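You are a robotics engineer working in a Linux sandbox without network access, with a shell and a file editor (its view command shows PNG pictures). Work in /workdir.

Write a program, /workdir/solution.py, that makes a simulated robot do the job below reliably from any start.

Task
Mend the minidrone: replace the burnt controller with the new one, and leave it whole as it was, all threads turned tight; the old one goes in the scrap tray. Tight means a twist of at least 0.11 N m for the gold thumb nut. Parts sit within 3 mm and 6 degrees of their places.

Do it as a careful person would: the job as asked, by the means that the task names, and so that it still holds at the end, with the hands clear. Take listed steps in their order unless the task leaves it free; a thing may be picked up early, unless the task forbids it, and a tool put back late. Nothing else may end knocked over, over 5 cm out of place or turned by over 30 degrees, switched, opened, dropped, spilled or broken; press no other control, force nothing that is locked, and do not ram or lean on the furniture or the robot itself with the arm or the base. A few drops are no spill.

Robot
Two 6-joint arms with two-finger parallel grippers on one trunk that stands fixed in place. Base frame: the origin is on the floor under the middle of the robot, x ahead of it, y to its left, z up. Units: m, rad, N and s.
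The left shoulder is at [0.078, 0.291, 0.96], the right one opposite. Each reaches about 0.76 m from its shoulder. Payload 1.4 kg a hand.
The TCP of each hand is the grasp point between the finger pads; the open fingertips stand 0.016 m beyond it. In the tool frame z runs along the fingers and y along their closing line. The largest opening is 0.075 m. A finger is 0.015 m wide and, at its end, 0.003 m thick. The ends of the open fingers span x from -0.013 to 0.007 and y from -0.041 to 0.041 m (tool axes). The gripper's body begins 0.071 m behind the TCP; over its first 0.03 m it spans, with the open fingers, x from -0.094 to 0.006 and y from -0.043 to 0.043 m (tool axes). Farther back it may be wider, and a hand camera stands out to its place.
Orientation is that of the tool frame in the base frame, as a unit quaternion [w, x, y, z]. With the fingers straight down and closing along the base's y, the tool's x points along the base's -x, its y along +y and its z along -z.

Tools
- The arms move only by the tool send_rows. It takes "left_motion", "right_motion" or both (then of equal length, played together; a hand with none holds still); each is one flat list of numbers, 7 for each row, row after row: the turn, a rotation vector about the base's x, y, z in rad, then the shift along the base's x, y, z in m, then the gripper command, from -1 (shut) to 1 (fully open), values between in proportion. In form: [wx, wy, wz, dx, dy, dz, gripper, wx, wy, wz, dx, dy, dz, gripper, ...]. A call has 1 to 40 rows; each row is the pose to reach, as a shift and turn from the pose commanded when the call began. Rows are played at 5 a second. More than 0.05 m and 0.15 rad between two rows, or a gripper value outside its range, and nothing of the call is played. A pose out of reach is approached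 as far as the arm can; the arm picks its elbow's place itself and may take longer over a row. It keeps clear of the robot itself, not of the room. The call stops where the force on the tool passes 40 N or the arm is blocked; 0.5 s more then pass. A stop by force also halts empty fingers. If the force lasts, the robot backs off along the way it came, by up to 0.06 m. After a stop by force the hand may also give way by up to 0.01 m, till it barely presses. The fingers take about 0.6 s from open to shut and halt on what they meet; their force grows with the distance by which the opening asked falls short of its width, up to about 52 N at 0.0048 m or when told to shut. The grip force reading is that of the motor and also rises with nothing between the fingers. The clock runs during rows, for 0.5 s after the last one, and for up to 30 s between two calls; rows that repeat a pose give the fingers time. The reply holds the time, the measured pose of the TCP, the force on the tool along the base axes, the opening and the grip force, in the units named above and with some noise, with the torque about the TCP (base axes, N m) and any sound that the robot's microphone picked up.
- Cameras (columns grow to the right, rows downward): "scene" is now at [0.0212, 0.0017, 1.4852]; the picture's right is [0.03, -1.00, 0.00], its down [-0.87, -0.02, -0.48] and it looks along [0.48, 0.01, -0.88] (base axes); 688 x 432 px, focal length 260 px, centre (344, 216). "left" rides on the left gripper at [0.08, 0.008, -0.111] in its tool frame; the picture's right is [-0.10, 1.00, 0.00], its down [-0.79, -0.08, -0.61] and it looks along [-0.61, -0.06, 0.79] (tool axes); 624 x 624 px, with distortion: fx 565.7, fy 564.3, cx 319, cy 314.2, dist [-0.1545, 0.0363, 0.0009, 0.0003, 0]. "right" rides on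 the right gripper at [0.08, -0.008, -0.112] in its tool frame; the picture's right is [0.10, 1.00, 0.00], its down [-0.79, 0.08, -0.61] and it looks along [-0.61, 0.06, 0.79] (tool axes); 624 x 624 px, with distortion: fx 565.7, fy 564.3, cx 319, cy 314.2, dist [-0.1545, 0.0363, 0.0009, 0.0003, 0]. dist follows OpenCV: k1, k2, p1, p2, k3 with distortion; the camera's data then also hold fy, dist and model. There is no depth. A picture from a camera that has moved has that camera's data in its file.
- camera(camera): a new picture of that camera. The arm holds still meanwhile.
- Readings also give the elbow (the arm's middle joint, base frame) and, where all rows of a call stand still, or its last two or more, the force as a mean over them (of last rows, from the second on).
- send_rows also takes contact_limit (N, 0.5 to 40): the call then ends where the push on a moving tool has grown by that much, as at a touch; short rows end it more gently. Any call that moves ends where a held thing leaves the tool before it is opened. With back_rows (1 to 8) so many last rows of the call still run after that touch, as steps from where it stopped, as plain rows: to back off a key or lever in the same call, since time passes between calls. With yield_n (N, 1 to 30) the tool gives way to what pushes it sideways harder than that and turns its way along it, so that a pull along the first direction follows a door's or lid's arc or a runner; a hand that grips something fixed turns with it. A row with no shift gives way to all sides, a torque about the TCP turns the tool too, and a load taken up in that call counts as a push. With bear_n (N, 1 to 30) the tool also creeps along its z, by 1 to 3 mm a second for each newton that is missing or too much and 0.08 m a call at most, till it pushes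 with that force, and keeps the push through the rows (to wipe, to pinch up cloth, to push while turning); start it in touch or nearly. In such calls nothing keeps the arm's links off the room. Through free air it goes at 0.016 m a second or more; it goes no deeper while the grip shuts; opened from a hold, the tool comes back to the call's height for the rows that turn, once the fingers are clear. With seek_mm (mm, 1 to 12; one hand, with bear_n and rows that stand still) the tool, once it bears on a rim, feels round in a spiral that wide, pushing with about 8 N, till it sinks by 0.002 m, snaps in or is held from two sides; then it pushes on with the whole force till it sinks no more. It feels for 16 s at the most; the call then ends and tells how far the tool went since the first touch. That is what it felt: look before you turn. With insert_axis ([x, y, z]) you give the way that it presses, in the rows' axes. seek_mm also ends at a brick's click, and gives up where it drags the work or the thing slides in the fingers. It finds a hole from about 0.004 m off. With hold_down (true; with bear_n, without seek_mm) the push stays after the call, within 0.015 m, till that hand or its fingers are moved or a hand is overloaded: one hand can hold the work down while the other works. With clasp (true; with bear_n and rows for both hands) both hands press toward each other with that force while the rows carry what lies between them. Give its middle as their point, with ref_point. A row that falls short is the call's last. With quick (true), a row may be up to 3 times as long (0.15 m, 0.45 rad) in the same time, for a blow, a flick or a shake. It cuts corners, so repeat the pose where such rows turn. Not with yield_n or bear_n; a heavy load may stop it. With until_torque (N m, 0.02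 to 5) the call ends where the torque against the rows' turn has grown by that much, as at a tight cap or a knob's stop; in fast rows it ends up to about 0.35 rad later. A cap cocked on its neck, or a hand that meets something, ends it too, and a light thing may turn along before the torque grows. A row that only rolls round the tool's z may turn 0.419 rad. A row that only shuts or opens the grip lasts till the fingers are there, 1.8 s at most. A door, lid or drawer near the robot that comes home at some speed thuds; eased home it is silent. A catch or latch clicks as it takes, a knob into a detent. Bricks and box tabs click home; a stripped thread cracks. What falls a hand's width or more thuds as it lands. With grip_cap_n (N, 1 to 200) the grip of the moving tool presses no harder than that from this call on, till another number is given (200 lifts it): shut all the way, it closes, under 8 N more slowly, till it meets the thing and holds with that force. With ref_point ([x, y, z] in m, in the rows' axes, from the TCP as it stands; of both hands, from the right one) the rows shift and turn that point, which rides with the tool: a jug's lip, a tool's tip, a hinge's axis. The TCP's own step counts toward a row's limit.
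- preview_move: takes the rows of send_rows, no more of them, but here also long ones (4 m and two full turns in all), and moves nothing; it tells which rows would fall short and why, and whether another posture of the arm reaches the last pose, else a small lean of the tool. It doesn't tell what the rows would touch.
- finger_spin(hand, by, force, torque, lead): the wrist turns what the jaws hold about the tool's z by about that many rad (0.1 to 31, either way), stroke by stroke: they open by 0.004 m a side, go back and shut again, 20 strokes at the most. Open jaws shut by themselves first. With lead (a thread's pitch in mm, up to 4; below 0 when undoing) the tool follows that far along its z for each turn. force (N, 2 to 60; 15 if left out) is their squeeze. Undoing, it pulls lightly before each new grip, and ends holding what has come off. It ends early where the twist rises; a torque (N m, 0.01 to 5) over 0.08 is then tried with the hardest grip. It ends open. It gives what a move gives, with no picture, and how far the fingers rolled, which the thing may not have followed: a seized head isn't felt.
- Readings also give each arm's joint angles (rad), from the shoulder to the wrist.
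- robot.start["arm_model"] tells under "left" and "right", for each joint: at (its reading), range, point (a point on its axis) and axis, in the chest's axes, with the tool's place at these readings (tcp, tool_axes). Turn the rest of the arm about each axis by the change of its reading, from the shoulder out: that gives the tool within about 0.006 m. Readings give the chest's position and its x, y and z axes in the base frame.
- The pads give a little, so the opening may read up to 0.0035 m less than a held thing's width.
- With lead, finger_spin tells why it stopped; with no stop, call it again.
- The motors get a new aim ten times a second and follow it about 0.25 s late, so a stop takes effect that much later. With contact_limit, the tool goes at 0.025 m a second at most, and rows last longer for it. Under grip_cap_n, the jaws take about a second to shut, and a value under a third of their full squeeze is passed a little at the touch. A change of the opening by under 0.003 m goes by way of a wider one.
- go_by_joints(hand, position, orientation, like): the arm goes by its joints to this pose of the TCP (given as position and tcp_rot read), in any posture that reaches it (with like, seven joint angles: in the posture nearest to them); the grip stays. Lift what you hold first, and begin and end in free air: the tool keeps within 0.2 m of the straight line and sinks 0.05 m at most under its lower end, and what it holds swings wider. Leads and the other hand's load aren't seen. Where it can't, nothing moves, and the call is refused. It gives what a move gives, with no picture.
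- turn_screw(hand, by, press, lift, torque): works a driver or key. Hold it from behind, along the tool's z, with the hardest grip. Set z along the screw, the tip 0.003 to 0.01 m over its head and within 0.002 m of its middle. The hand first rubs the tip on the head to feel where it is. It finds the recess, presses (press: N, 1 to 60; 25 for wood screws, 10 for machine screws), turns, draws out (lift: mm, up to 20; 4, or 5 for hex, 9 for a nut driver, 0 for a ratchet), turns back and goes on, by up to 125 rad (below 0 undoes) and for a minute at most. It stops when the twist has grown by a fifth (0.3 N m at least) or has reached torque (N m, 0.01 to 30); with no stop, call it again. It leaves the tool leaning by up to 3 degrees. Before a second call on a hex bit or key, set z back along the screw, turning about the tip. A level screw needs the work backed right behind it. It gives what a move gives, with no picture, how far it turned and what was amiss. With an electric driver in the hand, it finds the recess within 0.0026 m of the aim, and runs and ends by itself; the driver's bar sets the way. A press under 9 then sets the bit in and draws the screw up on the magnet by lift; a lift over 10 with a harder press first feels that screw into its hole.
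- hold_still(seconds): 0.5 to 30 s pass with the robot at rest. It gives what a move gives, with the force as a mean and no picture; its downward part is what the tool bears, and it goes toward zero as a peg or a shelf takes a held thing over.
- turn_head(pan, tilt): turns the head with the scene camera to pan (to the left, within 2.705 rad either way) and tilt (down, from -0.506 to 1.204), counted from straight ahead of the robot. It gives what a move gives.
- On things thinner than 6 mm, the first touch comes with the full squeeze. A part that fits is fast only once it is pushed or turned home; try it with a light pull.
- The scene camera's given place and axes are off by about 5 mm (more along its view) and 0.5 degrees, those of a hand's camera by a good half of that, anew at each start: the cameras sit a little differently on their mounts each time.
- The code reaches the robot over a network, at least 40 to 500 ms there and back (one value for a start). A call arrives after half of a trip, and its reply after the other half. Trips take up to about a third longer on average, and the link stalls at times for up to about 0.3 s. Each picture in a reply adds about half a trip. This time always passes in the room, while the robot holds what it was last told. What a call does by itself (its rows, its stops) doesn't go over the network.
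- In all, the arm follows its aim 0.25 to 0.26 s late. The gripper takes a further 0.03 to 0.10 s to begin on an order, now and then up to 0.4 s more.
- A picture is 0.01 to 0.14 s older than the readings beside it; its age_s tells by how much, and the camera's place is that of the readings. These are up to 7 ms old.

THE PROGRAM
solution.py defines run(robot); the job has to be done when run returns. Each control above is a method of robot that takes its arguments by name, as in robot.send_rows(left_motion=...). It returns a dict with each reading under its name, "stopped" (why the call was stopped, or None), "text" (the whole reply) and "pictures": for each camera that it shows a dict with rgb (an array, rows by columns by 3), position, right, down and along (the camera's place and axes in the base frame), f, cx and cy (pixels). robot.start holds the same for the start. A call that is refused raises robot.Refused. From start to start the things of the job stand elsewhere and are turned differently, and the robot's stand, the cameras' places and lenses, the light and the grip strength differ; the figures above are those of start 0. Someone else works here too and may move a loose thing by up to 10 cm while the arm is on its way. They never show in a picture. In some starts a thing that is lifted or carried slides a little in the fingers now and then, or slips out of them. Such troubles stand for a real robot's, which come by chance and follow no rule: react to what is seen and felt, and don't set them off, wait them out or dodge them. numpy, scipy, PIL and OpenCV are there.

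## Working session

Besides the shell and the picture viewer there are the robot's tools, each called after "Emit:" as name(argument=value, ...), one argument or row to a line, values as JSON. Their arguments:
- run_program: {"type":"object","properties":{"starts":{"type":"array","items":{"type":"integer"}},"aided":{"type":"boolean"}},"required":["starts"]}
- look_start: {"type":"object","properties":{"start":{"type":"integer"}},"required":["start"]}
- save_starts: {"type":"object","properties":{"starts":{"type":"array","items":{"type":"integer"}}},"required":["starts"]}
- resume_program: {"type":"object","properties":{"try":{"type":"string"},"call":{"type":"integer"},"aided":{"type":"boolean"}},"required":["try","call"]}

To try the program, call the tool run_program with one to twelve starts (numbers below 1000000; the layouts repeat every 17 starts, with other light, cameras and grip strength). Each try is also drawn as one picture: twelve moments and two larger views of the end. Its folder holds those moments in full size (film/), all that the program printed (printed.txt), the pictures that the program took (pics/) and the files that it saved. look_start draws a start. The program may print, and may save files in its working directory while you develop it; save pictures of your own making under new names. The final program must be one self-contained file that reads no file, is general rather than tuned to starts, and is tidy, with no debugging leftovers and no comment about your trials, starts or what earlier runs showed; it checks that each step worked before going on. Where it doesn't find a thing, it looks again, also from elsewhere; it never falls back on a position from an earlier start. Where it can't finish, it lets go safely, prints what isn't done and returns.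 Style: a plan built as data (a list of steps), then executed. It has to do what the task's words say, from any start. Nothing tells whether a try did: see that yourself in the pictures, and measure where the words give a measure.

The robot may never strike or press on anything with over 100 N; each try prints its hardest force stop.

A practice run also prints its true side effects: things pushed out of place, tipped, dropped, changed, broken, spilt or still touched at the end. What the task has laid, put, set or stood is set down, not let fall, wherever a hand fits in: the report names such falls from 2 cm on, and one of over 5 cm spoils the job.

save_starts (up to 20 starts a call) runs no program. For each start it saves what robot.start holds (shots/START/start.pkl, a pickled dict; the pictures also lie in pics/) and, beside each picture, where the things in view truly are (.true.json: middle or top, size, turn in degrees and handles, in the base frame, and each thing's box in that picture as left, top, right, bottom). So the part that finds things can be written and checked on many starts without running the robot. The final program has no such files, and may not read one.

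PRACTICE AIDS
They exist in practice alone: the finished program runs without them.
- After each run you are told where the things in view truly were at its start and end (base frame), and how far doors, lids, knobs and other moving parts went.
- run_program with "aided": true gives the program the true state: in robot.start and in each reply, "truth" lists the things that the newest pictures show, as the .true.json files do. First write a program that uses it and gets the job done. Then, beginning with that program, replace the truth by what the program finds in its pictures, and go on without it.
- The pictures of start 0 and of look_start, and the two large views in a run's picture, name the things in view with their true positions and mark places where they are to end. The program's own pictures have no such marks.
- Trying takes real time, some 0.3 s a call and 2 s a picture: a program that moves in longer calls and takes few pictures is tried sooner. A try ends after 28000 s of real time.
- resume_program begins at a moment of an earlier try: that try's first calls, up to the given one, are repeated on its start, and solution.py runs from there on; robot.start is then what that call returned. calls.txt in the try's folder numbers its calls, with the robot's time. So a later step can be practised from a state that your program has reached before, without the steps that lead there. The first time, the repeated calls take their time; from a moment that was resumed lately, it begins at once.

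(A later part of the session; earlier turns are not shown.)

```bash
cd /workdir && cat src/a_geometry.py src/b_vision.py src/c_models.py
```

```text
from collections import namedtuple
from itertools import product

import cv2
import numpy as np
from scipy.ndimage import maximum_filter1d
from scipy.spatial import ConvexHull
from scipy.spatial.transform import Rotation


# ------------------------------------------------------------------ geometry

def rot(vector):
    return cv2.Rodrigues(np.asarray(vector, float))[0]


def rotvec(matrix):
    return Rotation.from_matrix(matrix).as_rotvec()


def pose(turn=np.eye(3), place=(0, 0, 0)):
    T = np.eye(4)
    T[:3, :3], T[:3, 3] = turn, place
    return T


def shift(x=0.0, y=0.0, z=0.0):
    return pose(place=(x, y, z))


def spin(yaw):
    return pose(rot([0, 0, yaw]))


def twist(x):
    """The pose given by three shifts and a rotation vector."""
    return pose(rot(x[3:]), x[:3])


def inv(T):
    return pose(T[:3, :3].T, -T[:3, :3].T @ T[:3, 3])


def apply(T, points):
    return np.asarray(points) @ T[:3, :3].T + T[:3, 3]


def difference(A, B):
    """Shift and turn, in the outer axes, that take pose B to pose A."""
    return np.r_[A[:3, 3] - B[:3, 3], rotvec(A[:3, :3] @ B[:3, :3].T)]


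def moved(T, step):
    return pose(rot(step[3:]) @ T[:3, :3], T[:3, 3] + step[:3])


def wrap(angle):
    return (angle + np.pi) % (2 * np.pi) - np.pi


def yaw_of(T):
    return np.arctan2(T[1, 0] - T[0, 1], T[0, 0] + T[1, 1])


def lean_of(T):
    return np.arccos(np.clip(T[2, 2], -1, 1))


def level(T, z):
    """The pose stood upright at height z."""
    return shift(T[0, 3], T[1, 3], z) @ spin(yaw_of(T))


def circle(radius, centre=(0, 0), corners=24):
    angles = np.arange(corners) * 2 * np.pi / corners
    return np.c_[np.cos(angles), np.sin(angles)] * radius + centre


def box(half_x, half_y, rounding=0.0, centre=(0, 0)):
    points = []
    for quarter, (sx, sy) in enumerate([(1, 1), (-1, 1), (-1, -1), (1, -1)]):
        for part in np.linspace(0, 1, 4) if rounding else [0]:
            angle = (quarter + part) * np.pi / 2
            points.append([sx * (half_x - rounding) + rounding * np.cos(angle),
                           sy * (half_y - rounding) + rounding * np.sin(angle)])
    return np.array(points) + centre


# -------------------------------------------------------------------- vision

# Weights of red, green and blue that are higher inside a surface than around it.
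PINK, WOOD, GOLD = (.5, -1, .5), (.6, .4, -.5), (.5, .5, -1)
GREEN, PURPLE, RED = (-.5, 1, -.5), (.2, -1, .8), (1, -.5, -.5)
LIGHT, DARK, BRASS, BORE = (.4, .4, .2), (-.4, -.4, -.2), (1, .4, -1.2), (-.2, -.9, 0)
ANY = (0, 0, 0)                                              # any change of colour counts


class View:
    """A picture with its lens."""

    def __init__(self, picture):
        self.rgb = np.asarray(picture['rgb'], np.float32)
        self.smooth = cv2.GaussianBlur(self.rgb, (0, 0), 0.7)
        self.size = np.array(self.rgb.shape[1::-1])
        self.focal = np.array([picture['f'], picture.get('fy', picture['f'])])
        self.centre = np.array([picture['cx'], picture['cy']])
        self.dist = np.array(picture.get('dist', np.zeros(5)), float)
        axes = np.array([picture['right'], picture['down'], picture['along']]).T
        self.given = pose(rot(rotvec(axes)), picture['position'])

    def pixels(self, points):
        depth = np.maximum(points[..., 2], 1e-3)
        x, y = points[..., 0] / depth, points[..., 1] / depth
        r = np.minimum(x * x + y * y, 1.2)
        k1, k2, p1, p2, k3 = self.dist
        gain = 1 + r * (k1 + r * (k2 + r * k3))
        return np.stack([x * gain + 2 * p1 * x * y + p2 * (r + 2 * x * x),
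                         y * gain + p1 * (r + 2 * y * y) + 2 * p2 * x * y], -1) * self.focal + self.centre

    def rays(self, pixels):
        matrix = np.array([[self.focal[0], 0, self.centre[0]], [0, self.focal[1], self.centre[1]], [0, 0, 1]])
        flat = cv2.undistortPoints(np.array(pixels, float).reshape(-1, 1, 2), matrix, self.dist)[:, 0]
        return np.c_[flat, np.ones(len(flat))]

    def shows(self, points):
        uv = self.pixels(points)
        return (points[:, 2] > 0.02) & (uv > 4).all(1) & (uv < self.size - 5).all(1)

    def colours(self, uv):
        uv = uv.astype(np.float32)
        return cv2.remap(self.smooth, uv[..., 0], uv[..., 1], cv2.INTER_CUBIC, borderMode=cv2.BORDER_REPLICATE)

    def top_view(self, eye, screens, places, height):
        """The colours at a grid of places on a level plane, and which of them the camera sees."""
        points = apply(inv(eye), np.c_[places.reshape(-1, 2), np.full(places.size // 2, height)])
        seen = self.shows(points)
        for planes in screens:
            seen[seen] = ~hidden(points[seen], planes)
        return self.colours(self.pixels(points).reshape(places.shape)).clip(0, 255), seen.reshape(places.shape[:2])

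    def normals(self, C, points, tangents):
        """Where edge points appear, and the outward direction of their edge there."""
        uv = self.pixels(apply(C, points))
        along = self.pixels(apply(C, points + tangents * 1e-4)) - uv
        along /= np.linalg.norm(along, axis=1)[:, None] + 1e-12
        return uv, np.c_[-along[:, 1], along[:, 0]]

    def edges(self, uv, normals, tints, reach):
        """Offset and trust of the best edge across each point."""
        steps = np.arange(-reach - 1, reach + 1.01, 0.5)
        line = self.colours(uv[:, None] + steps[None, :, None] * normals[:, None])
        drop, steps = line[:, :-2] - line[:, 2:], steps[1:-1]
        slope = np.where(tints.any(1)[:, None], np.einsum('nsc,nc->ns', drop, tints), .7 * np.linalg.norm(drop, axis=2))
        rows, last = np.arange(len(uv)), len(steps) - 2
        peak = np.clip((slope * np.exp(-.5 * (steps / reach) ** 2)).argmax(1), 1, last)
        for _ in range(2):
            here = slope[rows, peak]
            peak = np.clip(peak + (slope[rows, peak + 1] > here) - (slope[rows, peak - 1] > here), 1, last)
        before, here, after = (slope[rows, peak + i] for i in (-1, 0, 1))
        found = (here >= before) & (here >= after)
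        offset = steps[peak] + found * .25 * (before - after) / np.minimum(before - 2 * here + after, -1e-6)
        return offset, np.clip((here * found - 2) / 8, 0, 1)


class Prism:
    """A convex upright piece of a model. With a tint, its outline is looked for; if solid, it hides others."""

    def __init__(self, outline, bottom, top, tint=None, solid=True, spacing=0.003):
        self.corners, self.bottom, self.top = np.array(outline, float), bottom, top
        self.tint, self.solid, self.spacing = tint, solid and top > bottom, spacing
        sides = np.roll(self.corners, -1, 0) - self.corners
        lengths = np.linalg.norm(sides, axis=1)
        self.along = sides / lengths[:, None]
        self.outward = np.c_[self.along[:, 1], -self.along[:, 0]]
        self.offsets = (self.outward * self.corners).sum(1)
        counts = np.maximum(1, np.round(lengths / spacing).astype(int))
        self.side = np.repeat(np.arange(len(sides)), counts)
        parts = np.concatenate([(np.arange(n) + .5) / n for n in counts])
        self.points = self.corners[self.side] + sides[self.side] * parts[:, None]
        self.planes = np.r_[np.c_[self.outward, 0 * lengths, -self.offsets], [[0, 0, 1, -top], [0, 0, -1, bottom]]]

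    def outline(self, eye):
        """Points and tangents of the silhouette seen from above."""
        facing = self.outward @ eye[:2] > self.offsets
        heights = np.where(facing[self.side], self.bottom, self.top)
        points, tangents = [np.c_[self.points, heights]], [np.c_[self.along[self.side], 0 * heights]]
        heights = np.arange(self.bottom + self.spacing / 2, self.top - self.spacing / 2, self.spacing / 1.5)
        for i in np.nonzero(facing != np.roll(facing, 1))[0]:
            points.append(np.c_[np.tile(self.corners[i], (len(heights), 1)), heights])
            tangents.append(np.tile([0, 0, -1. if facing[i] else 1.], (len(heights), 1)))
        return np.concatenate(points), np.concatenate(tangents)


def hidden(points, planes):
    """Which points lie in or behind a convex body, all in the camera's frame."""
    slope = points @ planes[:, :3].T
    with np.errstate(divide='ignore', invalid='ignore'):
        cut = -planes[:, 3] / slope
    enters, leaves = np.where(slope < 0, cut, 0).max(1), np.where(slope > 0, cut, 1).min(1)
    return (enters < leaves) & (enters < 0.995)


def visible_edges(view, models, poses, screens):
    """For each model at its pose, the points, tangents and tints of the edges that nothing hides."""
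    solids = [(piece, piece.planes @ inv(C)) for model, C in zip(models, poses) for piece in model if piece.solid]
    solids += [(None, planes) for planes in screens]
    lines = [(i, piece, *piece.outline(inv(C)[:3, 3]))
             for i, (model, C) in enumerate(zip(models, poses)) for piece in model if piece.tint]
    line = np.concatenate([np.full(len(points), n) for n, (_, _, points, _) in enumerate(lines)])
    points, tangents = (np.concatenate([entry[k] for entry in lines]) for k in (2, 3))
    seen = np.concatenate([apply(poses[i], points) for i, _, points, _ in lines])
    keep = np.nonzero(view.shows(seen))[0]
    for solid, planes in solids:
        own = np.array([piece is solid for _, piece, _, _ in lines])[line[keep]]
        keep = keep[own | ~hidden(seen[keep], planes)]
    owner = np.array([entry[0] for entry in lines])[line]
    tints = np.array([entry[1].tint for entry in lines], float)[line]
    return [(points[part], tangents[part], tints[part]) for part in (keep[owner[keep] == i] for i in range(len(models)))]


def refine(views, places, edges, spread, reaches):
    """Finds the numbers x that pull outlines onto the edges in the pictures.

    For each outline there is a view, and places(x) and edges(poses) give its pose in the camera's frame and
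    its visible edges. Spread is how large each number may be. Gives x, and for each outline how many of its
    points lie on an edge and how many are in view."""
    spread = np.array(spread, float)
    free = np.nonzero(spread)[0]
    x, prior = np.zeros(len(spread)), np.diag(spread[free] ** -2)
    for reach in reaches:
        poses, matches = places(x), []
        for view, C, (points, tangents, tints) in zip(views, poses, edges(poses)):
            uv, normals = view.normals(C, points, tangents)
            offset, trust = view.edges(uv, normals, tints, reach) if len(points) else (np.zeros(0), np.zeros(0))
            matches.append((view, points, uv + offset[:, None] * normals, normals, trust))
        for _ in range(3):
            tried = np.array([places(x)] + [places(x + 1e-5 * nudge) for nudge in np.eye(len(x))[free]])
            normal, pull, counts = prior.copy(), prior @ x[free], []
            for i, (view, points, aims, normals, trust) in enumerate(matches):
                seen = points @ tried[:, i, :3, :3].transpose(0, 2, 1) + tried[:, i, None, :3, 3]
                misses = ((view.pixels(seen) - aims) * normals).sum(-1)
                miss, slopes = misses[0], (misses[1:] - misses[0]) / 1e-5
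                weight = trust / (1 + (3 * miss / reach) ** 2) ** 2
                normal += (slopes * weight) @ slopes.T
                pull += slopes @ (weight * miss)
                counts.append((trust[np.abs(miss) < 1].sum(), len(miss)))
            x[free] -= np.linalg.solve(normal, pull)
    return x, np.array(counts)


def slide(view, poses, edges, span, turns=(0,), scales=(1,)):
    """Shifts, turns and scales outlines together over the picture. Gives the best move in the camera's frame."""
    points = np.concatenate([apply(C, edge[0]) for C, edge in zip(poses, edges)])
    tangents = np.concatenate([edge[1] @ C[:3, :3].T for C, edge in zip(poses, edges)])
    tints = np.concatenate([edge[2] for edge in edges])
    if not len(points):
        return np.eye(4)
    uv, normals = view.normals(np.eye(4), points, tangents)
    small = cv2.GaussianBlur(cv2.resize(view.rgb, None, fx=.25, fy=.25, interpolation=cv2.INTER_AREA), (0, 0), 0.8)
    half = int(span) // 4
    rim = half + 40
    slopes = np.pad(np.dstack([np.gradient(small, axis=1), np.gradient(small, axis=0)]), ((rim, rim), (rim, rim), (0, 0)))
    middle, best = uv.mean(0), (-np.inf,)
    weights = -np.c_[tints * normals[:, :1], tints * normals[:, 1:]].astype(np.float32)
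    for turn in turns:
        for scale in scales:
            cells = np.round(((uv - middle) @ rot([0, 0, turn])[:2, :2].T * scale + middle - 1.5) / 4).astype(int) + rim
            score = sum(np.clip(slopes[v - half:v + half + 1, u - half:u + half + 1] @ weight, -3, 8)
                        for (u, v), weight in zip(cells, weights))
            row, column = np.unravel_index(score.argmax(), score.shape)
            best = max(best, (score.max(), turn, scale, 4. * (column - half), 4. * (row - half)))
    _, turn, scale, *offset = best
    old, new = (ray / np.linalg.norm(ray) for ray in view.rays([middle, middle + offset]))
    depth = np.linalg.norm(points.mean(0))
    return pose(rot(np.cross(old, new)) @ rot(old * turn)) @ pose(place=old * depth * (1 / scale - 1))


def grid(centre, radius, cell):
    steps = np.arange(-int(radius / cell), int(radius / cell) + 1) * cell
    return np.stack(np.meshgrid(centre[0] + steps, centre[1] + steps, indexing='ij'), -1)


def patches(view, eye, screens, kind, centre, radius):
    """The places on the bench where something has the colour and size of this kind, the likeliest first."""
    cell = kind.patch / 5
    places = grid(centre, radius + 2 * kind.patch, cell)
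    colours, seen = view.top_view(eye, screens, places, BENCH + kind.height)
    if not seen.any():
        return []
    saturation = cv2.cvtColor(colours, cv2.COLOR_RGB2HSV)[..., 1]
    grey = np.median(colours[seen & (saturation <= np.median(saturation[seen]))], 0) + 1
    hue, saturation, value = cv2.split(cv2.cvtColor(colours / grey * grey.mean(), cv2.COLOR_RGB2HSV))
    like = seen * np.exp(-(wrap(np.radians(hue - kind.hue)) / .45) ** 4) * np.clip(3 * saturation * value / (value + 20), 0, 1)
    away = np.linalg.norm(grid((0, 0), 11.5, 1), axis=-1)
    inside, around = (cv2.filter2D(like, -1, mask) / np.maximum(cv2.filter2D(1. * seen, -1, mask), .7 * mask.sum())
                      for mask in (np.clip(6 - away, 0, 1), 1. * (np.abs(away - 9) < 2)))
    score, found = (inside - around) * (np.linalg.norm(places - centre[:2], axis=-1) < radius), []
    while score.max() > .15 and len(found) < 4:
        best = np.unravel_index(score.argmax(), score.shape)
        near = np.linalg.norm(places - places[best], axis=-1) < 2 * kind.patch
        found.append(shift(*places[near & (score > .85 * score[best])].mean(0), BENCH))
        score[near] = 0
    return found


# -------------------------------------------------------------------- models
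# The drone's frame has its origin on the bench under its middle, and y toward its tail.
# Each loose part has its origin in the middle of its underside.

BENCH = 0.78
STUD_Y = 0.042
PINS = [(x, y) for x in (-.01525, .01525) for y in (-.01525, .01525)]


def mark(outline, height, tint):
    return Prism(outline, height, height, tint)


def jig_model():
    return [Prism(box(.08366, .08366), .0008, .0082, WOOD, spacing=.006),
            Prism(box(.08366, .08366), .0083, .0083, WOOD, spacing=.006)]


def frame_model():
    model = [Prism(box(.015, .0617, .005), .0227, .0265, DARK), Prism(box(.023, .0235), .0227, .0265)]
    model += [Prism(circle(.0015, pin, 6), .027, .049) for pin in PINS]
    for sy in (-1, 1):
        model += [Prism(box(.013, .0044, .002, (0, sy * STUD_Y)), .027, .0505, PINK),
                  Prism(circle(.0025, (0, sy * STUD_Y), 8), .051, .060),
                  Prism(box(.0105, .011, centre=(0, sy * .058)), .026, .046)]
        for sx in (-1, 1):
            motor = np.array([sx, sy]) * .05805
            turn = rot([0, 0, np.arctan2(sy, sx)])[:2, :2]
            model += [Prism(box(.03, .0054, centre=(.05, 0)) @ turn.T, .0227, .0265, DARK),
                      Prism(circle(.0125, motor, 12), .009, .026),
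                      Prism(circle(.0102, motor, 12), .020, .038),
                      Prism(circle(.0105, motor), .03845, .04045, PINK),
                      Prism(circle(.0025, motor, 6), .040, .052)]
    return model


def nut_model():
    return [Prism(circle(.0099), .0073, .019, BRASS), mark(circle(.0099), .0191, ANY),
            mark(circle(.00277, corners=12), .0191, BORE)]


def canopy_model():
    return [Prism(box(.018, .054, .007), 0, .002, ANY),
            Prism(box(.0141, .0131), .003, .0051, PINK),
            Prism(box(.008, .008), .004, .020),
            *(mark(circle(.0028, (0, y), 12), .0021, ANY) for y in (-STUD_Y, STUD_Y))]


def eyelets():
    return [mark(circle(radius, pin, 12), .009, tint) for pin in PINS for radius, tint in ((.00345, GOLD), (.00216, DARK))]


def board_model():
    return [Prism(box(.02, .02, .0035), 0, .0085, PURPLE), *eyelets(),
            mark([(0, -.012), (.0091, -.0008), (-.0091, -.0008)], .0086, LIGHT),
            mark(box(.00355, .006, centre=(0, .0052)), .0086, LIGHT)]


def controller_model():
    return [Prism(box(.0215, .0215, .0038), 0, .0085, GREEN), *eyelets(),
            Prism(box(.011, .003, centre=(0, .0255)), .001, .007)]


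def tray_model():
    return [Prism(box(.065, .05, .006), .001, .027, RED, solid=False, spacing=.005)]


# size: half its extent; hue, patch, height: the coloured patch that gives it away, its half width and its height;
# period: the turn after which it looks the same. A part is gripped across its x, where it has the given width, with
# the fingertips `low` above its underside; it is clear of its pins or studs once lifted by `rise`.
# A square part has a token that tells which way round it lies: a tint, points that have it and points that lack it.
# sure: the share of its outline that has to lie on edges for it to count as seen.
Kind = namedtuple('Kind', 'model size hue patch height period width low rise token sure', defaults=(0,) * 9 + (.45,))
ARROW = (LIGHT, [(x, -.0025, .0086) for x in (-.0055, .0055)], [(x, .0025, .0086) for x in (-.0055, .0055)])
CAPACITOR_BAND = (GOLD, [(-.0053, y, .007) for y in (.0245, .026, .0275)],
                  [(x, y, .007) for x in (-.0087, -.0019) for y in (.0245, .0275)])
FRAME = Kind(frame_model())
JIG = Kind(jig_model(), (.084, .084), 325, .014, .060, np.pi)
TRAY = Kind(tray_model(), (.065, .05), 2, .055, .02, np.pi)
NUT = Kind(nut_model(), (.01, .01), 44, .01, .014, 0, .019, .008, .006)
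CANOPY = Kind(canopy_model(), (.018, .054), 325, .014, .008, np.pi, .016, .009, .008)
BOARD = Kind(board_model(), (.02, .02), 275, .02, .007, np.pi / 2, .040, .0028, .0135, ARROW, .3)
CONTROLLER = Kind(controller_model(), (.0215, .029), 145, .0215, .007, np.pi / 2, .043, .0023, .0225, CAPACITOR_BAND, .3)

# The outline of a finger as its hand's camera sees it: x, y outward from the pad, z in the tool frame.
FINGER_CORNERS = np.array([[-.04515, .00197, -.028], [-.01809, .00015, .00205], [-.00526, .0001, .016],
                           [.00508, .00012, .016], [.00609, .0025, .016], [.00575, .00305, .015],
                           [.00572, .00552, .001], [.00596, .00761, -.0116], [.00615, .0193, -.04]])
FINGER_EDGES = [(0, 1, 16), (1, 2, 8), (2, 3, 4), (3, 4, 3), (5, 6, 8), (6, 7, 6), (7, 8, 12)]
CAMERA_CHIN = [(.097, y, -.098) for y in (-.03, .03)]           # the lowest edge of the camera's housing
# Sections through a finger: z, least x, greatest y.
FINGER_SECTIONS = [(.016, -.0053, .003), (-.012, -.031, .0077), (-.07, -.08, .032)]


def finger_outline(gap):
    points, tangents = [], []
    for side in (1, -1):
        corners = (FINGER_CORNERS + [0, gap / 2, 0]) * [1, side, 1]
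        for a, b, count in FINGER_EDGES:
            edge = corners[b] - corners[a]
            points.append(corners[a] + (np.arange(count)[:, None] + .5) / count * edge)
            tangents.append(np.tile(edge / np.linalg.norm(edge), (count, 1)))
    points = np.concatenate(points)
    return points, np.concatenate(tangents), np.tile(ANY, (len(points), 1))


def hand_bodies(gap):
    """Fingers and palm as convex bodies in the tool frame."""
    hulls = [[[x, y, z] for x in (-.1, .012) for y in (-.1, .1) for z in (-.058, -.1)]]
    for side in (1, -1):
        for pair in zip(FINGER_SECTIONS, FINGER_SECTIONS[1:]):
            hulls.append([[x, side * (gap / 2 + y), z] for z, back, out in pair for x in (back, .006) for y in (0, out)])
    return [ConvexHull(hull).equations - [0, 0, 0, .0007] for hull in hulls]
```

```bash
cd /workdir && cat src/d_arm.py src/e_bench.py
```

```text
# ---------------------------------------------------------------------- arms

JOINTS = [0, 1, 3, 4, 5, 6]                                  # the third joint of the readings never moves
FRICTION = np.array([7.5, 28, 15, 16, 16, 15]) * 1e-3        # how far each joint trails its command
DOWNWARD = np.array([1, 1, 1, -1, 1, 1])                     # the ways the joints turn on a last approach
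OFFSET_SPREAD = np.repeat([.03, .008], (6, 3))
WRIST_STIFFNESS = 8.5                                        # N m for each radian that the last joint trails
WIDE = 0.075
TRAVEL = BENCH + .12                                         # at this height the hand clears the drone
NEAREST = 0.26                                               # nearer than this the hand meets the robot's stand


class Trouble(Exception):
    """A step did not come off."""


def hand_turn(yaw, tilt):
    """Fingers down and leaning by tilt toward yaw, with the camera behind them."""
    return pose(rot([0, 0, yaw]) @ rot([0, -tilt, 0]) @ np.diag([-1., 1, -1]))


def heading_of(T):
    return np.arctan2(-T[1, 0], -T[0, 0])


def up(T, height):
    return shift(z=height) @ T


def raised(T):
    return up(T, max(0, TRAVEL - T[2, 3]))


class Chain:
    """The kinematics of one arm."""

    def __init__(self, start, side):
        model, chest = start['arm_model'][side], np.array(start['chest position'])
        self.axes = np.array(model['axis'])[JOINTS]
        self.axes /= np.linalg.norm(self.axes, axis=1)[:, None]
        self.points = np.array(model['point'])[JOINTS] + chest
        self.rest = np.array(model['at'])[JOINTS]
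        self.range = np.array(model['range'])[JOINTS]
        self.tool = pose(rot(rotvec(np.array(model['tool_axes']).T)), model['tcp'] + chest)

    def forward(self, q):
        """The tool's pose and its Jacobian."""
        T, points, axes = np.eye(4), [], []
        for axis, point, angle in zip(self.axes, self.points, q - self.rest):
            points.append(apply(T, point))
            axes.append(T[:3, :3] @ axis)
            turn = rot(axis * angle)
            T = T @ pose(turn, point - turn @ point)
        T = T @ self.tool
        return T, np.r_[np.cross(axes, T[:3, 3] - points).T, np.transpose(axes)]

    def pose(self, q):
        return self.forward(q)[0]

    def bearing(self, T):
        return np.arctan2(T[1, 3] - self.points[0, 1], T[0, 3] - self.points[0, 0])

    def roll(self, T):
        """How far the hand is turned from the way the arm points."""
        return wrap(heading_of(T) - self.bearing(T))

    def guess(self, T):
        """Rough joint angles for T, with the elbow up."""
        sense = self.axes[0, 2]
        return np.array([sense * self.bearing(T), .6, 1.3, 1, 1.57, -sense * self.roll(T)])

    def solve(self, T, q):
        """The joint angles near q that give T, or None."""
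        q = np.array(q, float)
        for _ in range(20):
            at, J = self.forward(q)
            error = difference(T, at)
            if np.abs(error).max() < 1e-6:
                return q
            step = np.linalg.solve(J.T @ J + 1e-6 * np.eye(6), J.T @ error)
            q += step * min(1, 0.4 / np.abs(step).max())
            if q[2] < .1:
                break
        return None


class Arm:
    """One arm with its hand camera. Poses are true ones: the joint readings put right by the offsets last seen,
    which are an angle for each joint and a shift of the whole arm."""

    def __init__(self, robot, side):
        self.robot, self.side, self.chain = robot, side, Chain(robot.start, side)
        self.offsets, self.bias = np.zeros(9), np.zeros(6)
        self.take(robot.start)
        self.command, self.aim, self.opening = self.q.copy(), self.q.copy(), self.gap
        view = View(robot.start['pictures'][side])
        self.given_mount = inv(self.chain.pose(self.q)) @ view.given
        self.mount, self.finger_views, self.anchors = self.given_mount, [], []
        self.calibrate(view)
        self.home = shift(.28, np.sign(self.chain.points[0, 1]) * .4, .98) @ hand_turn(0, 0)

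    def take(self, reply):
        """Merges the rounded readings of joints and tool into joint angles."""
        q = np.array(reply[self.side + '_joint angles'])[JOINTS]
        w, *xyz = reply[self.side + '_tcp_rot']
        at, J = self.chain.forward(q)
        error = difference(pose(Rotation.from_quat([*xyz, w]).as_matrix(), reply[self.side + '_position']), at)
        weight = 1 / np.repeat([7e-5, 6e-4], 3)
        self.q = q + np.linalg.lstsq(np.r_[J * weight[:, None], np.eye(6) / 5e-4],
                                     np.r_[error * weight, np.zeros(6)], rcond=None)[0]
        self.gap = reply[self.side + '_finger_gap']
        return reply

    def pose_at(self, q):
        return shift(*self.offsets[6:]) @ self.chain.pose(q + self.offsets[:6])

    @property
    def pose(self):
        return self.pose_at(self.q)

    @property
    def eye(self):
        return self.pose @ self.mount

    def room(self, q):
        """How far these readings are from the joints' limits."""
        return np.minimum(q - self.chain.range[:, 0], self.chain.range[:, 1] - q).min()

    def readings(self, T, near):
        """The joint readings near the given ones at which the tool is at T, or None."""
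        q = self.chain.solve(shift(*-self.offsets[6:]) @ T, near + self.offsets[:6])
        return None if q is None else q - self.offsets[:6]

    def reaches(self, T, bend=.55):
        """Whether the arm works well at T: clear of its stand and its limits, and with its elbow bent."""
        if T[0, 3] < NEAREST or abs(self.chain.roll(T)) > 2.1:
            return False
        q = self.readings(T, self.chain.guess(T))
        return q is not None and q[2] > bend and self.room(q) > (.09 if self.anchors else .18)

    def angles(self, T, near):
        """The readings for T; where that is just out of reach, for T with the hand leaning outward."""
        bearing = self.chain.bearing(T)
        for lean in np.arange(0, .5, .02):
            q = self.readings(moved(T, lean * np.array([0, 0, 0, np.sin(bearing), -np.cos(bearing), 0])), near)
            if q is not None and q[2] > .3 and self.room(q) > .035:
                return q
        raise Trouble('a pose is out of reach')

    def play(self, commands, openings=None, **options):
        """Sends joint commands as rows, with the fingers' opening for each."""
        openings = np.broadcast_to(self.opening if openings is None else openings, len(commands))
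        most = (.13, .4) if options.get('quick') else (.045, .14)
        rows, last = [], self.command
        for command, opening in zip(commands, openings):
            step = difference(self.chain.pose(command), self.chain.pose(last))
            count = int(max(np.linalg.norm(step[:3]) / most[0], np.linalg.norm(step[3:]) / most[1])) + 1
            rows += [(last + (command - last) * (i + 1) / count, opening) for i in range(count)]
            last = command
        rows += rows[-1:] * 2 * ('quick' in options)
        for first in range(0, len(rows), 40):
            batch, origin = rows[first:first + 40], self.chain.pose(self.command)
            motion = [float(number) for command, opening in batch for number in
                      (*np.roll(difference(self.chain.pose(command), origin), 3), np.clip(2 * opening / WIDE - 1, -1, 1))]
            reply = self.take(self.robot.send_rows(**{self.side + '_motion': motion}, **options))
            self.command, self.opening = batch[-1]
            trace_play(self)
            if reply['stopped']:
                self.take(self.robot.hold_still(seconds=.5))
                self.command, self.aim = self.q.copy(), self.q.copy()
                raise Trouble('the arm stopped: %s' % reply['stopped'])
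        return reply

    def ahead(self, path):
        """Commands that run ahead of a path of joint angles by what friction takes."""
        lead, last, commands = np.clip(self.command - self.bias - self.aim, -FRICTION, FRICTION), self.aim, []
        for q in path:
            lead = np.clip(lead + 8 * (q - last), -FRICTION, FRICTION)
            commands.append(q + lead + self.bias)
            last = q
        self.aim = last
        return commands

    def line(self, T, pace, start=None):
        """Joint angles along the straight way to T, slowing toward its end. What is level in the hand stays so."""
        path, chain = [self.aim if start is None else start], self.chain
        here = self.pose_at(path[0])
        turn = chain.bearing(T) + chain.roll(T) - chain.bearing(here) - chain.roll(here)
        way = difference(pose(rot([0, 0, -turn]) @ T[:3, :3], T[:3, 3]), here)
        length = max(np.linalg.norm(way[:3]), .2 * np.hypot(turn, np.linalg.norm(way[3:])))
        for part in np.linspace(0, 1, int(1.5 * length / pace) + 3)[1:] if length > 1e-4 else []:
            part = part * part * (3 - 2 * part)
            path.append(self.angles(moved(moved(here, way * part), np.eye(6)[5] * turn * part), path[-1]))
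        return path[1:] or path

    def move(self, T, pace=.004, **options):
        return self.play(self.ahead(self.line(T, pace)), **options)

    def travel(self, T, opening=None):
        """Goes to T over the top of things, taking the offsets seen nearest to there."""
        if self.anchors:
            self.offsets = min(self.anchors[::-1], key=lambda anchor: np.linalg.norm(
                difference(anchor[0], T) * np.repeat([1, .05], 3)))[1]
        path = self.line(raised(self.pose_at(self.aim)), .03)
        rising = len(path)
        for goal, pace in ((raised(T), .04), (T, .025)):
            path += self.line(goal, pace, path[-1])
        opening = self.opening if opening is None else opening
        self.play(self.ahead(path), [self.opening] * rising + [opening] * (len(path) - rising), quick=True)
        self.realign()

    def realign(self):
        """A free arm that ends far from its aim shows that the robot has changed the command by itself."""
        miss = self.aim - self.q
        if np.abs(miss).max() > .06:
            trace('REALIGN', mm(miss, 0))
            self.command, self.aim = self.command - miss, self.q.copy()

    def rest(self):
        if np.abs(difference(self.pose, self.home)[:3]).max() > .04:
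            self.travel(self.home)

    def settle(self, T, opening=None):
        """Comes to rest at T, all joints creeping up to it from the same side."""
        self.aim = self.angles(T, self.aim)
        leads = [-FRICTION - .02] * 3 + [FRICTION - short for short in np.arange(6, -1, -1) * .004] + [FRICTION] * 2 + [0]
        self.play([self.aim + self.bias + DOWNWARD * lead for lead in leads], opening)
        self.realign()
        self.bias += .4 * (self.aim - self.q)

    def lower(self, T, tolerance):
        """Comes down to T in two moves, of which the second makes up for the first, and anew if it ends too far off."""
        for _ in range(4):
            self.move(up(T, .004))
            self.move(up(T, .004 + T[2, 3] - self.pose[2, 3]))
            self.relax()
            trace('lowered', mm(self.pose[2, 3] - T[2, 3]))
            if abs(self.pose[2, 3] - T[2, 3]) < tolerance:
                return
            self.move(up(T, .012))

    def relax(self, opening=None, **options):
        """Takes the strain off the joints, so that they stay as they are, and sets the fingers."""
        self.aim = self.q.copy()
        return self.play([self.q + self.bias] * (1 if opening is None else 3), opening, **options)

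    def picture(self):
        return View(self.robot.camera(camera=self.side)['pictures'][self.side])

    def screens(self):
        return [planes @ self.mount for planes in hand_bodies(self.gap)]

    def calibrate(self, view):
        """Finds where the camera sits on the hand from the outline of the open fingers."""
        def fitted(views, mount):
            x, counts = refine(views, lambda x: [inv(mount) @ twist(x)] * len(views), lambda poses: [outline] * len(views),
                               [.003] * 6, (12, 8, 6, 4, 3, 2, 2))
            return counts[:, 0].sum(), inv(twist(x)) @ mount

        def best(views, mounts):
            return max((fitted(views, mount) for mount in mounts), key=lambda fit: fit[0])[1]

        outline, steps = finger_outline(WIDE), np.arange(-2, 3) * .0035
        self.finger_views.append(view)
        guess = best([view], [self.given_mount @ shift(*offset) for offset in product(steps, steps, (-.007, 0, .007))])
        self.mount = best(self.finger_views, [self.mount, guess])

    def anchor(self, T):
        """Takes the least offsets that put the tool where it was seen or felt to be."""
        for _ in range(5):
            J = np.c_[self.chain.forward(self.q + self.offsets[:6])[1], np.eye(6)[:, :3]]
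            wanted = difference(T, self.pose) + J @ self.offsets
            self.offsets = OFFSET_SPREAD * np.linalg.lstsq(J * OFFSET_SPREAD, wanted, rcond=None)[0]
        self.anchors = [old for old in self.anchors if np.abs(difference(old[0], T)).max() > .03] + [(T, self.offsets)]


# ------------------------------------------------------ what is on the bench

# How far a thing may be from where it is thought to be, along and about its own axes.
FIXED = (.005, .005, .005, .012, .012, .012)
LYING = (.005, .005, .005, .012, .012, .06)
STANDING = (.005, .005, .005, 0, 0, 0)
SEATED = (.0004, .0004, 0, 0, 0, .004)
THREADED = (0, 0, .001, 0, 0, 0)
HELD = (.001, .001, .001, .02, .02, .02)
UPRIGHT = (.001, .001, .001, 0, 0, 0)
GAUGED = (.001, .001, 0, 0, 0, 0)
LOOSE = (.002, .002, .002, .04, .04, .03)

Fit = namedtuple('Fit', 'seen locals counts')


class Thing:
    """Something of a kind, with a pose on its base: another thing, an arm's tool, or the room (None)."""

    def __init__(self, name, kind, base=None, seat=np.eye(4), play=LYING):
        self.name, self.kind = name, kind
        self.base, self.seat, self.local, self.play = base, seat, seat, play
        self.met = self.shown = 0
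        self.heading = self.berth = self.stroke = None
        self.failed_grasps = []

    @property
    def pose(self):
        return self.local if self.base is None else self.base.pose @ self.local

    @property
    def root(self):
        """The arm that holds it, or the thing on the bench that carries it."""
        return self if self.base is None else self.base.root if isinstance(self.base, Thing) else self.base

    @property
    def share(self):
        return self.met / max(self.shown, 1)

    def hand_to(self, base, play):
        """Keeps its place in the room and takes another base."""
        self.local = self.pose if base is None else inv(base.pose) @ self.pose
        self.base, self.play = base, play


def track(view, things, seen, arm=None, span=20):
    """Fits things to a picture. The first stands on the bench, about at `seen` in the camera's frame; the others
    are on it or in the hand."""
    models, screens = [thing.kind.model for thing in things], arm.screens() if arm else []
    priors = [thing.seat if thing.play is SEATED else thing.local for thing in things]

    def places(x):
        placed = {arm: inv(arm.mount)} if arm else {}
        for thing, prior, step in zip(things, priors, x.reshape(-1, 6)):
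            placed[thing] = (seen if thing is things[0] else placed[thing.base] @ prior) @ twist(step)
        return [placed[thing] for thing in things]

    def edges(poses):
        return visible_edges(view, models, poses, screens)

    if span:
        poses, wide = places(np.zeros(6 * len(things))), span > 30
        on_bench = [pair for thing, *pair in zip(things, poses, edges(poses)) if thing.root is things[0]]
        seen = slide(view, *zip(*on_bench), span, np.arange(-2, 3) * .04 if wide else (0,),
                     (.93, 1, 1.07) if wide else (1,)) @ seen
        if things[0].play is not FIXED:
            seen = inv(arm.eye) @ standing(arm.eye, seen)
    x, counts = refine([view] * len(things), places, edges, np.concatenate([thing.play for thing in things]),
                       (4, 3, 2, 2) if not arm else (10, 8, 6, 6, 4, 3, 2, 2) if span > 30 else (10, 6, 4, 3, 2, 2))
    return Fit(places(x)[0], [prior @ twist(step) for prior, step in zip(priors, x.reshape(-1, 6))], counts)


def refit(view, arm, part):
    """Looks for a part that has slid in the fingers. Gives its pose in the tool frame and its share of edges."""
    def edges(poses):
        return visible_edges(view, [part.kind.model], poses, screens)

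    screens, fits = arm.screens(), []
    for pitch in (0, -.15, .15, -.3, .3):
        C = inv(arm.mount) @ shift(z=.012) @ pose(rot([0, pitch, 0])) @ shift(z=-.012) @ part.local
        C = slide(view, [C], edges([C]), 48) @ C
        x, counts = refine([view], lambda x: [C @ twist(x)], edges, LOOSE, (10, 6, 4, 3, 2, 2))
        fits.append((arm.mount @ C @ twist(x), counts[0, 0] / max(counts[0, 1], 30)))
    return max(fits, key=lambda fit: fit[1])


def share_of(things, fit, fewest=30):
    """How much of the outline of things[0] and what it carries lies on edges."""
    met, shown = fit.counts[[thing.root is things[0] for thing in things]].sum(0)
    return met / max(shown, fewest)


def recognise(view, things, eye, place, arm=None):
    """The best fit of things[0], with what it carries, near a place and at any yaw."""
    def met(fit):
        return fit.counts[[thing.root is things[0] for thing in things], 0].sum()

    fit = max((track(view, things, inv(eye) @ place @ spin(yaw), arm, 28 if arm else 0)
               for yaw in np.arange(-.01, things[0].kind.period, np.pi / 12)), key=met)
    return max(fit, track(view, things, inv(eye) @ standing(eye, fit.seen), arm, 0), key=met)


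def way_round(view, kind, seen):
    """The quarter turn that puts a square part's token where the picture shows it; None where that is not clear."""
    tint, *spots = kind.token

    def contrast(C):
        with_tint, without = (view.colours(view.pixels(apply(C, points))[None])[0] @ tint for points in spots)
        return (with_tint.mean() - without.mean()) * view.shows(apply(C, spots[1])).all()

    turns = [spin(quarter * np.pi / 2) for quarter in range(4)]
    scores = [max(contrast(seen @ turn @ shift(x)) for x in (-.0008, 0, .0008)) for turn in turns]
    second, best = np.sort(scores)[2:]
    trace('way round', np.round(scores))
    return turns[np.argmax(scores)] if best > max(18, 2 * second) else None


def standing(eye, seen):
    """The pose on the bench of something seen from a camera whose own pose is less sure."""
    P = eye @ seen
    ray = P[:3, 3] - eye[:3, 3]
    return shift(*(P[:3, 3] + ray * (BENCH - P[2, 3]) / ray[2])) @ spin(yaw_of(P))


class BenchMap:
    """Where the bench top is bare, from the head's picture: a grid round the jig, laid along the jig's sides."""

    CELL, RADIUS = .004, .4

    def __init__(self, view, jig, movable):
        self.origin, cells = jig.pose, grid((0, 0), self.RADIUS, self.CELL)
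        self.places = cells @ jig.pose[:2, :2].T + jig.pose[:2, 3]
        colours, plain = view.top_view(view.given, [], self.places, BENCH)
        colours = np.log(cv2.GaussianBlur(colours, (0, 0), .8) + 40)
        steps = cells[:, 0, 0]
        for axis in (0, 1):                                  # a straight edge that runs past the jig is the bench's rim
            slope = maximum_filter1d(np.linalg.norm(np.gradient(colours, axis=axis), axis=-1), 3, axis)
            along = np.percentile(np.compress(np.abs(steps) < .13, slope, 1 - axis), 25, 1 - axis)
            rims = steps[(along > max(.05, 3 * np.median(along))) & (np.abs(steps) > .115)]
            plain &= cells[..., axis] > rims[rims < 0].max(initial=-1) - 1.5 * self.CELL
            plain &= cells[..., axis] < rims[rims > 0].min(initial=1) + 1.5 * self.CELL
        inner = cv2.erode(plain.astype(np.uint8), np.ones((9, 9))) > 0
        colours -= .7 * colours.mean(-1, keepdims=True)      # a shadow changes the brightness alone
        edges = inner & (np.linalg.norm(np.gradient(colours, axis=(0, 1)), axis=(0, 3)) > .045)
        for thing in [jig] + movable:
            edges &= ~self.covered(thing.kind, thing.pose, .028)
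        lines = cv2.connectedComponents(edges.astype(np.uint8))[1]
        edges &= np.bincount(lines.ravel())[lines] > 30
        self.bare = plain & (cv2.morphologyEx(edges.astype(np.uint8), cv2.MORPH_CLOSE, np.ones((9, 9))) == 0)

    def covered(self, kind, P, margin):
        return (np.abs((self.places - P[:2, 3]) @ P[:2, :2]) < np.array(kind.size) + margin).all(-1)

    def clearance(self, free):
        """A function that gives, for sets of points, how far each set is from the nearest cell that is not free."""
        distance = cv2.distanceTransform(np.pad(free, 1).astype(np.uint8), cv2.DIST_L2, 5) * self.CELL

        def least(points):
            local = (np.asarray(points)[..., :2] - self.origin[:2, 3]) @ self.origin[:2, :2]
            cells = np.clip(np.round(local / self.CELL).astype(int) + len(distance) // 2, 0, len(distance) - 1)
            return distance[cells[..., 0], cells[..., 1]].min(-1)
        return least
```

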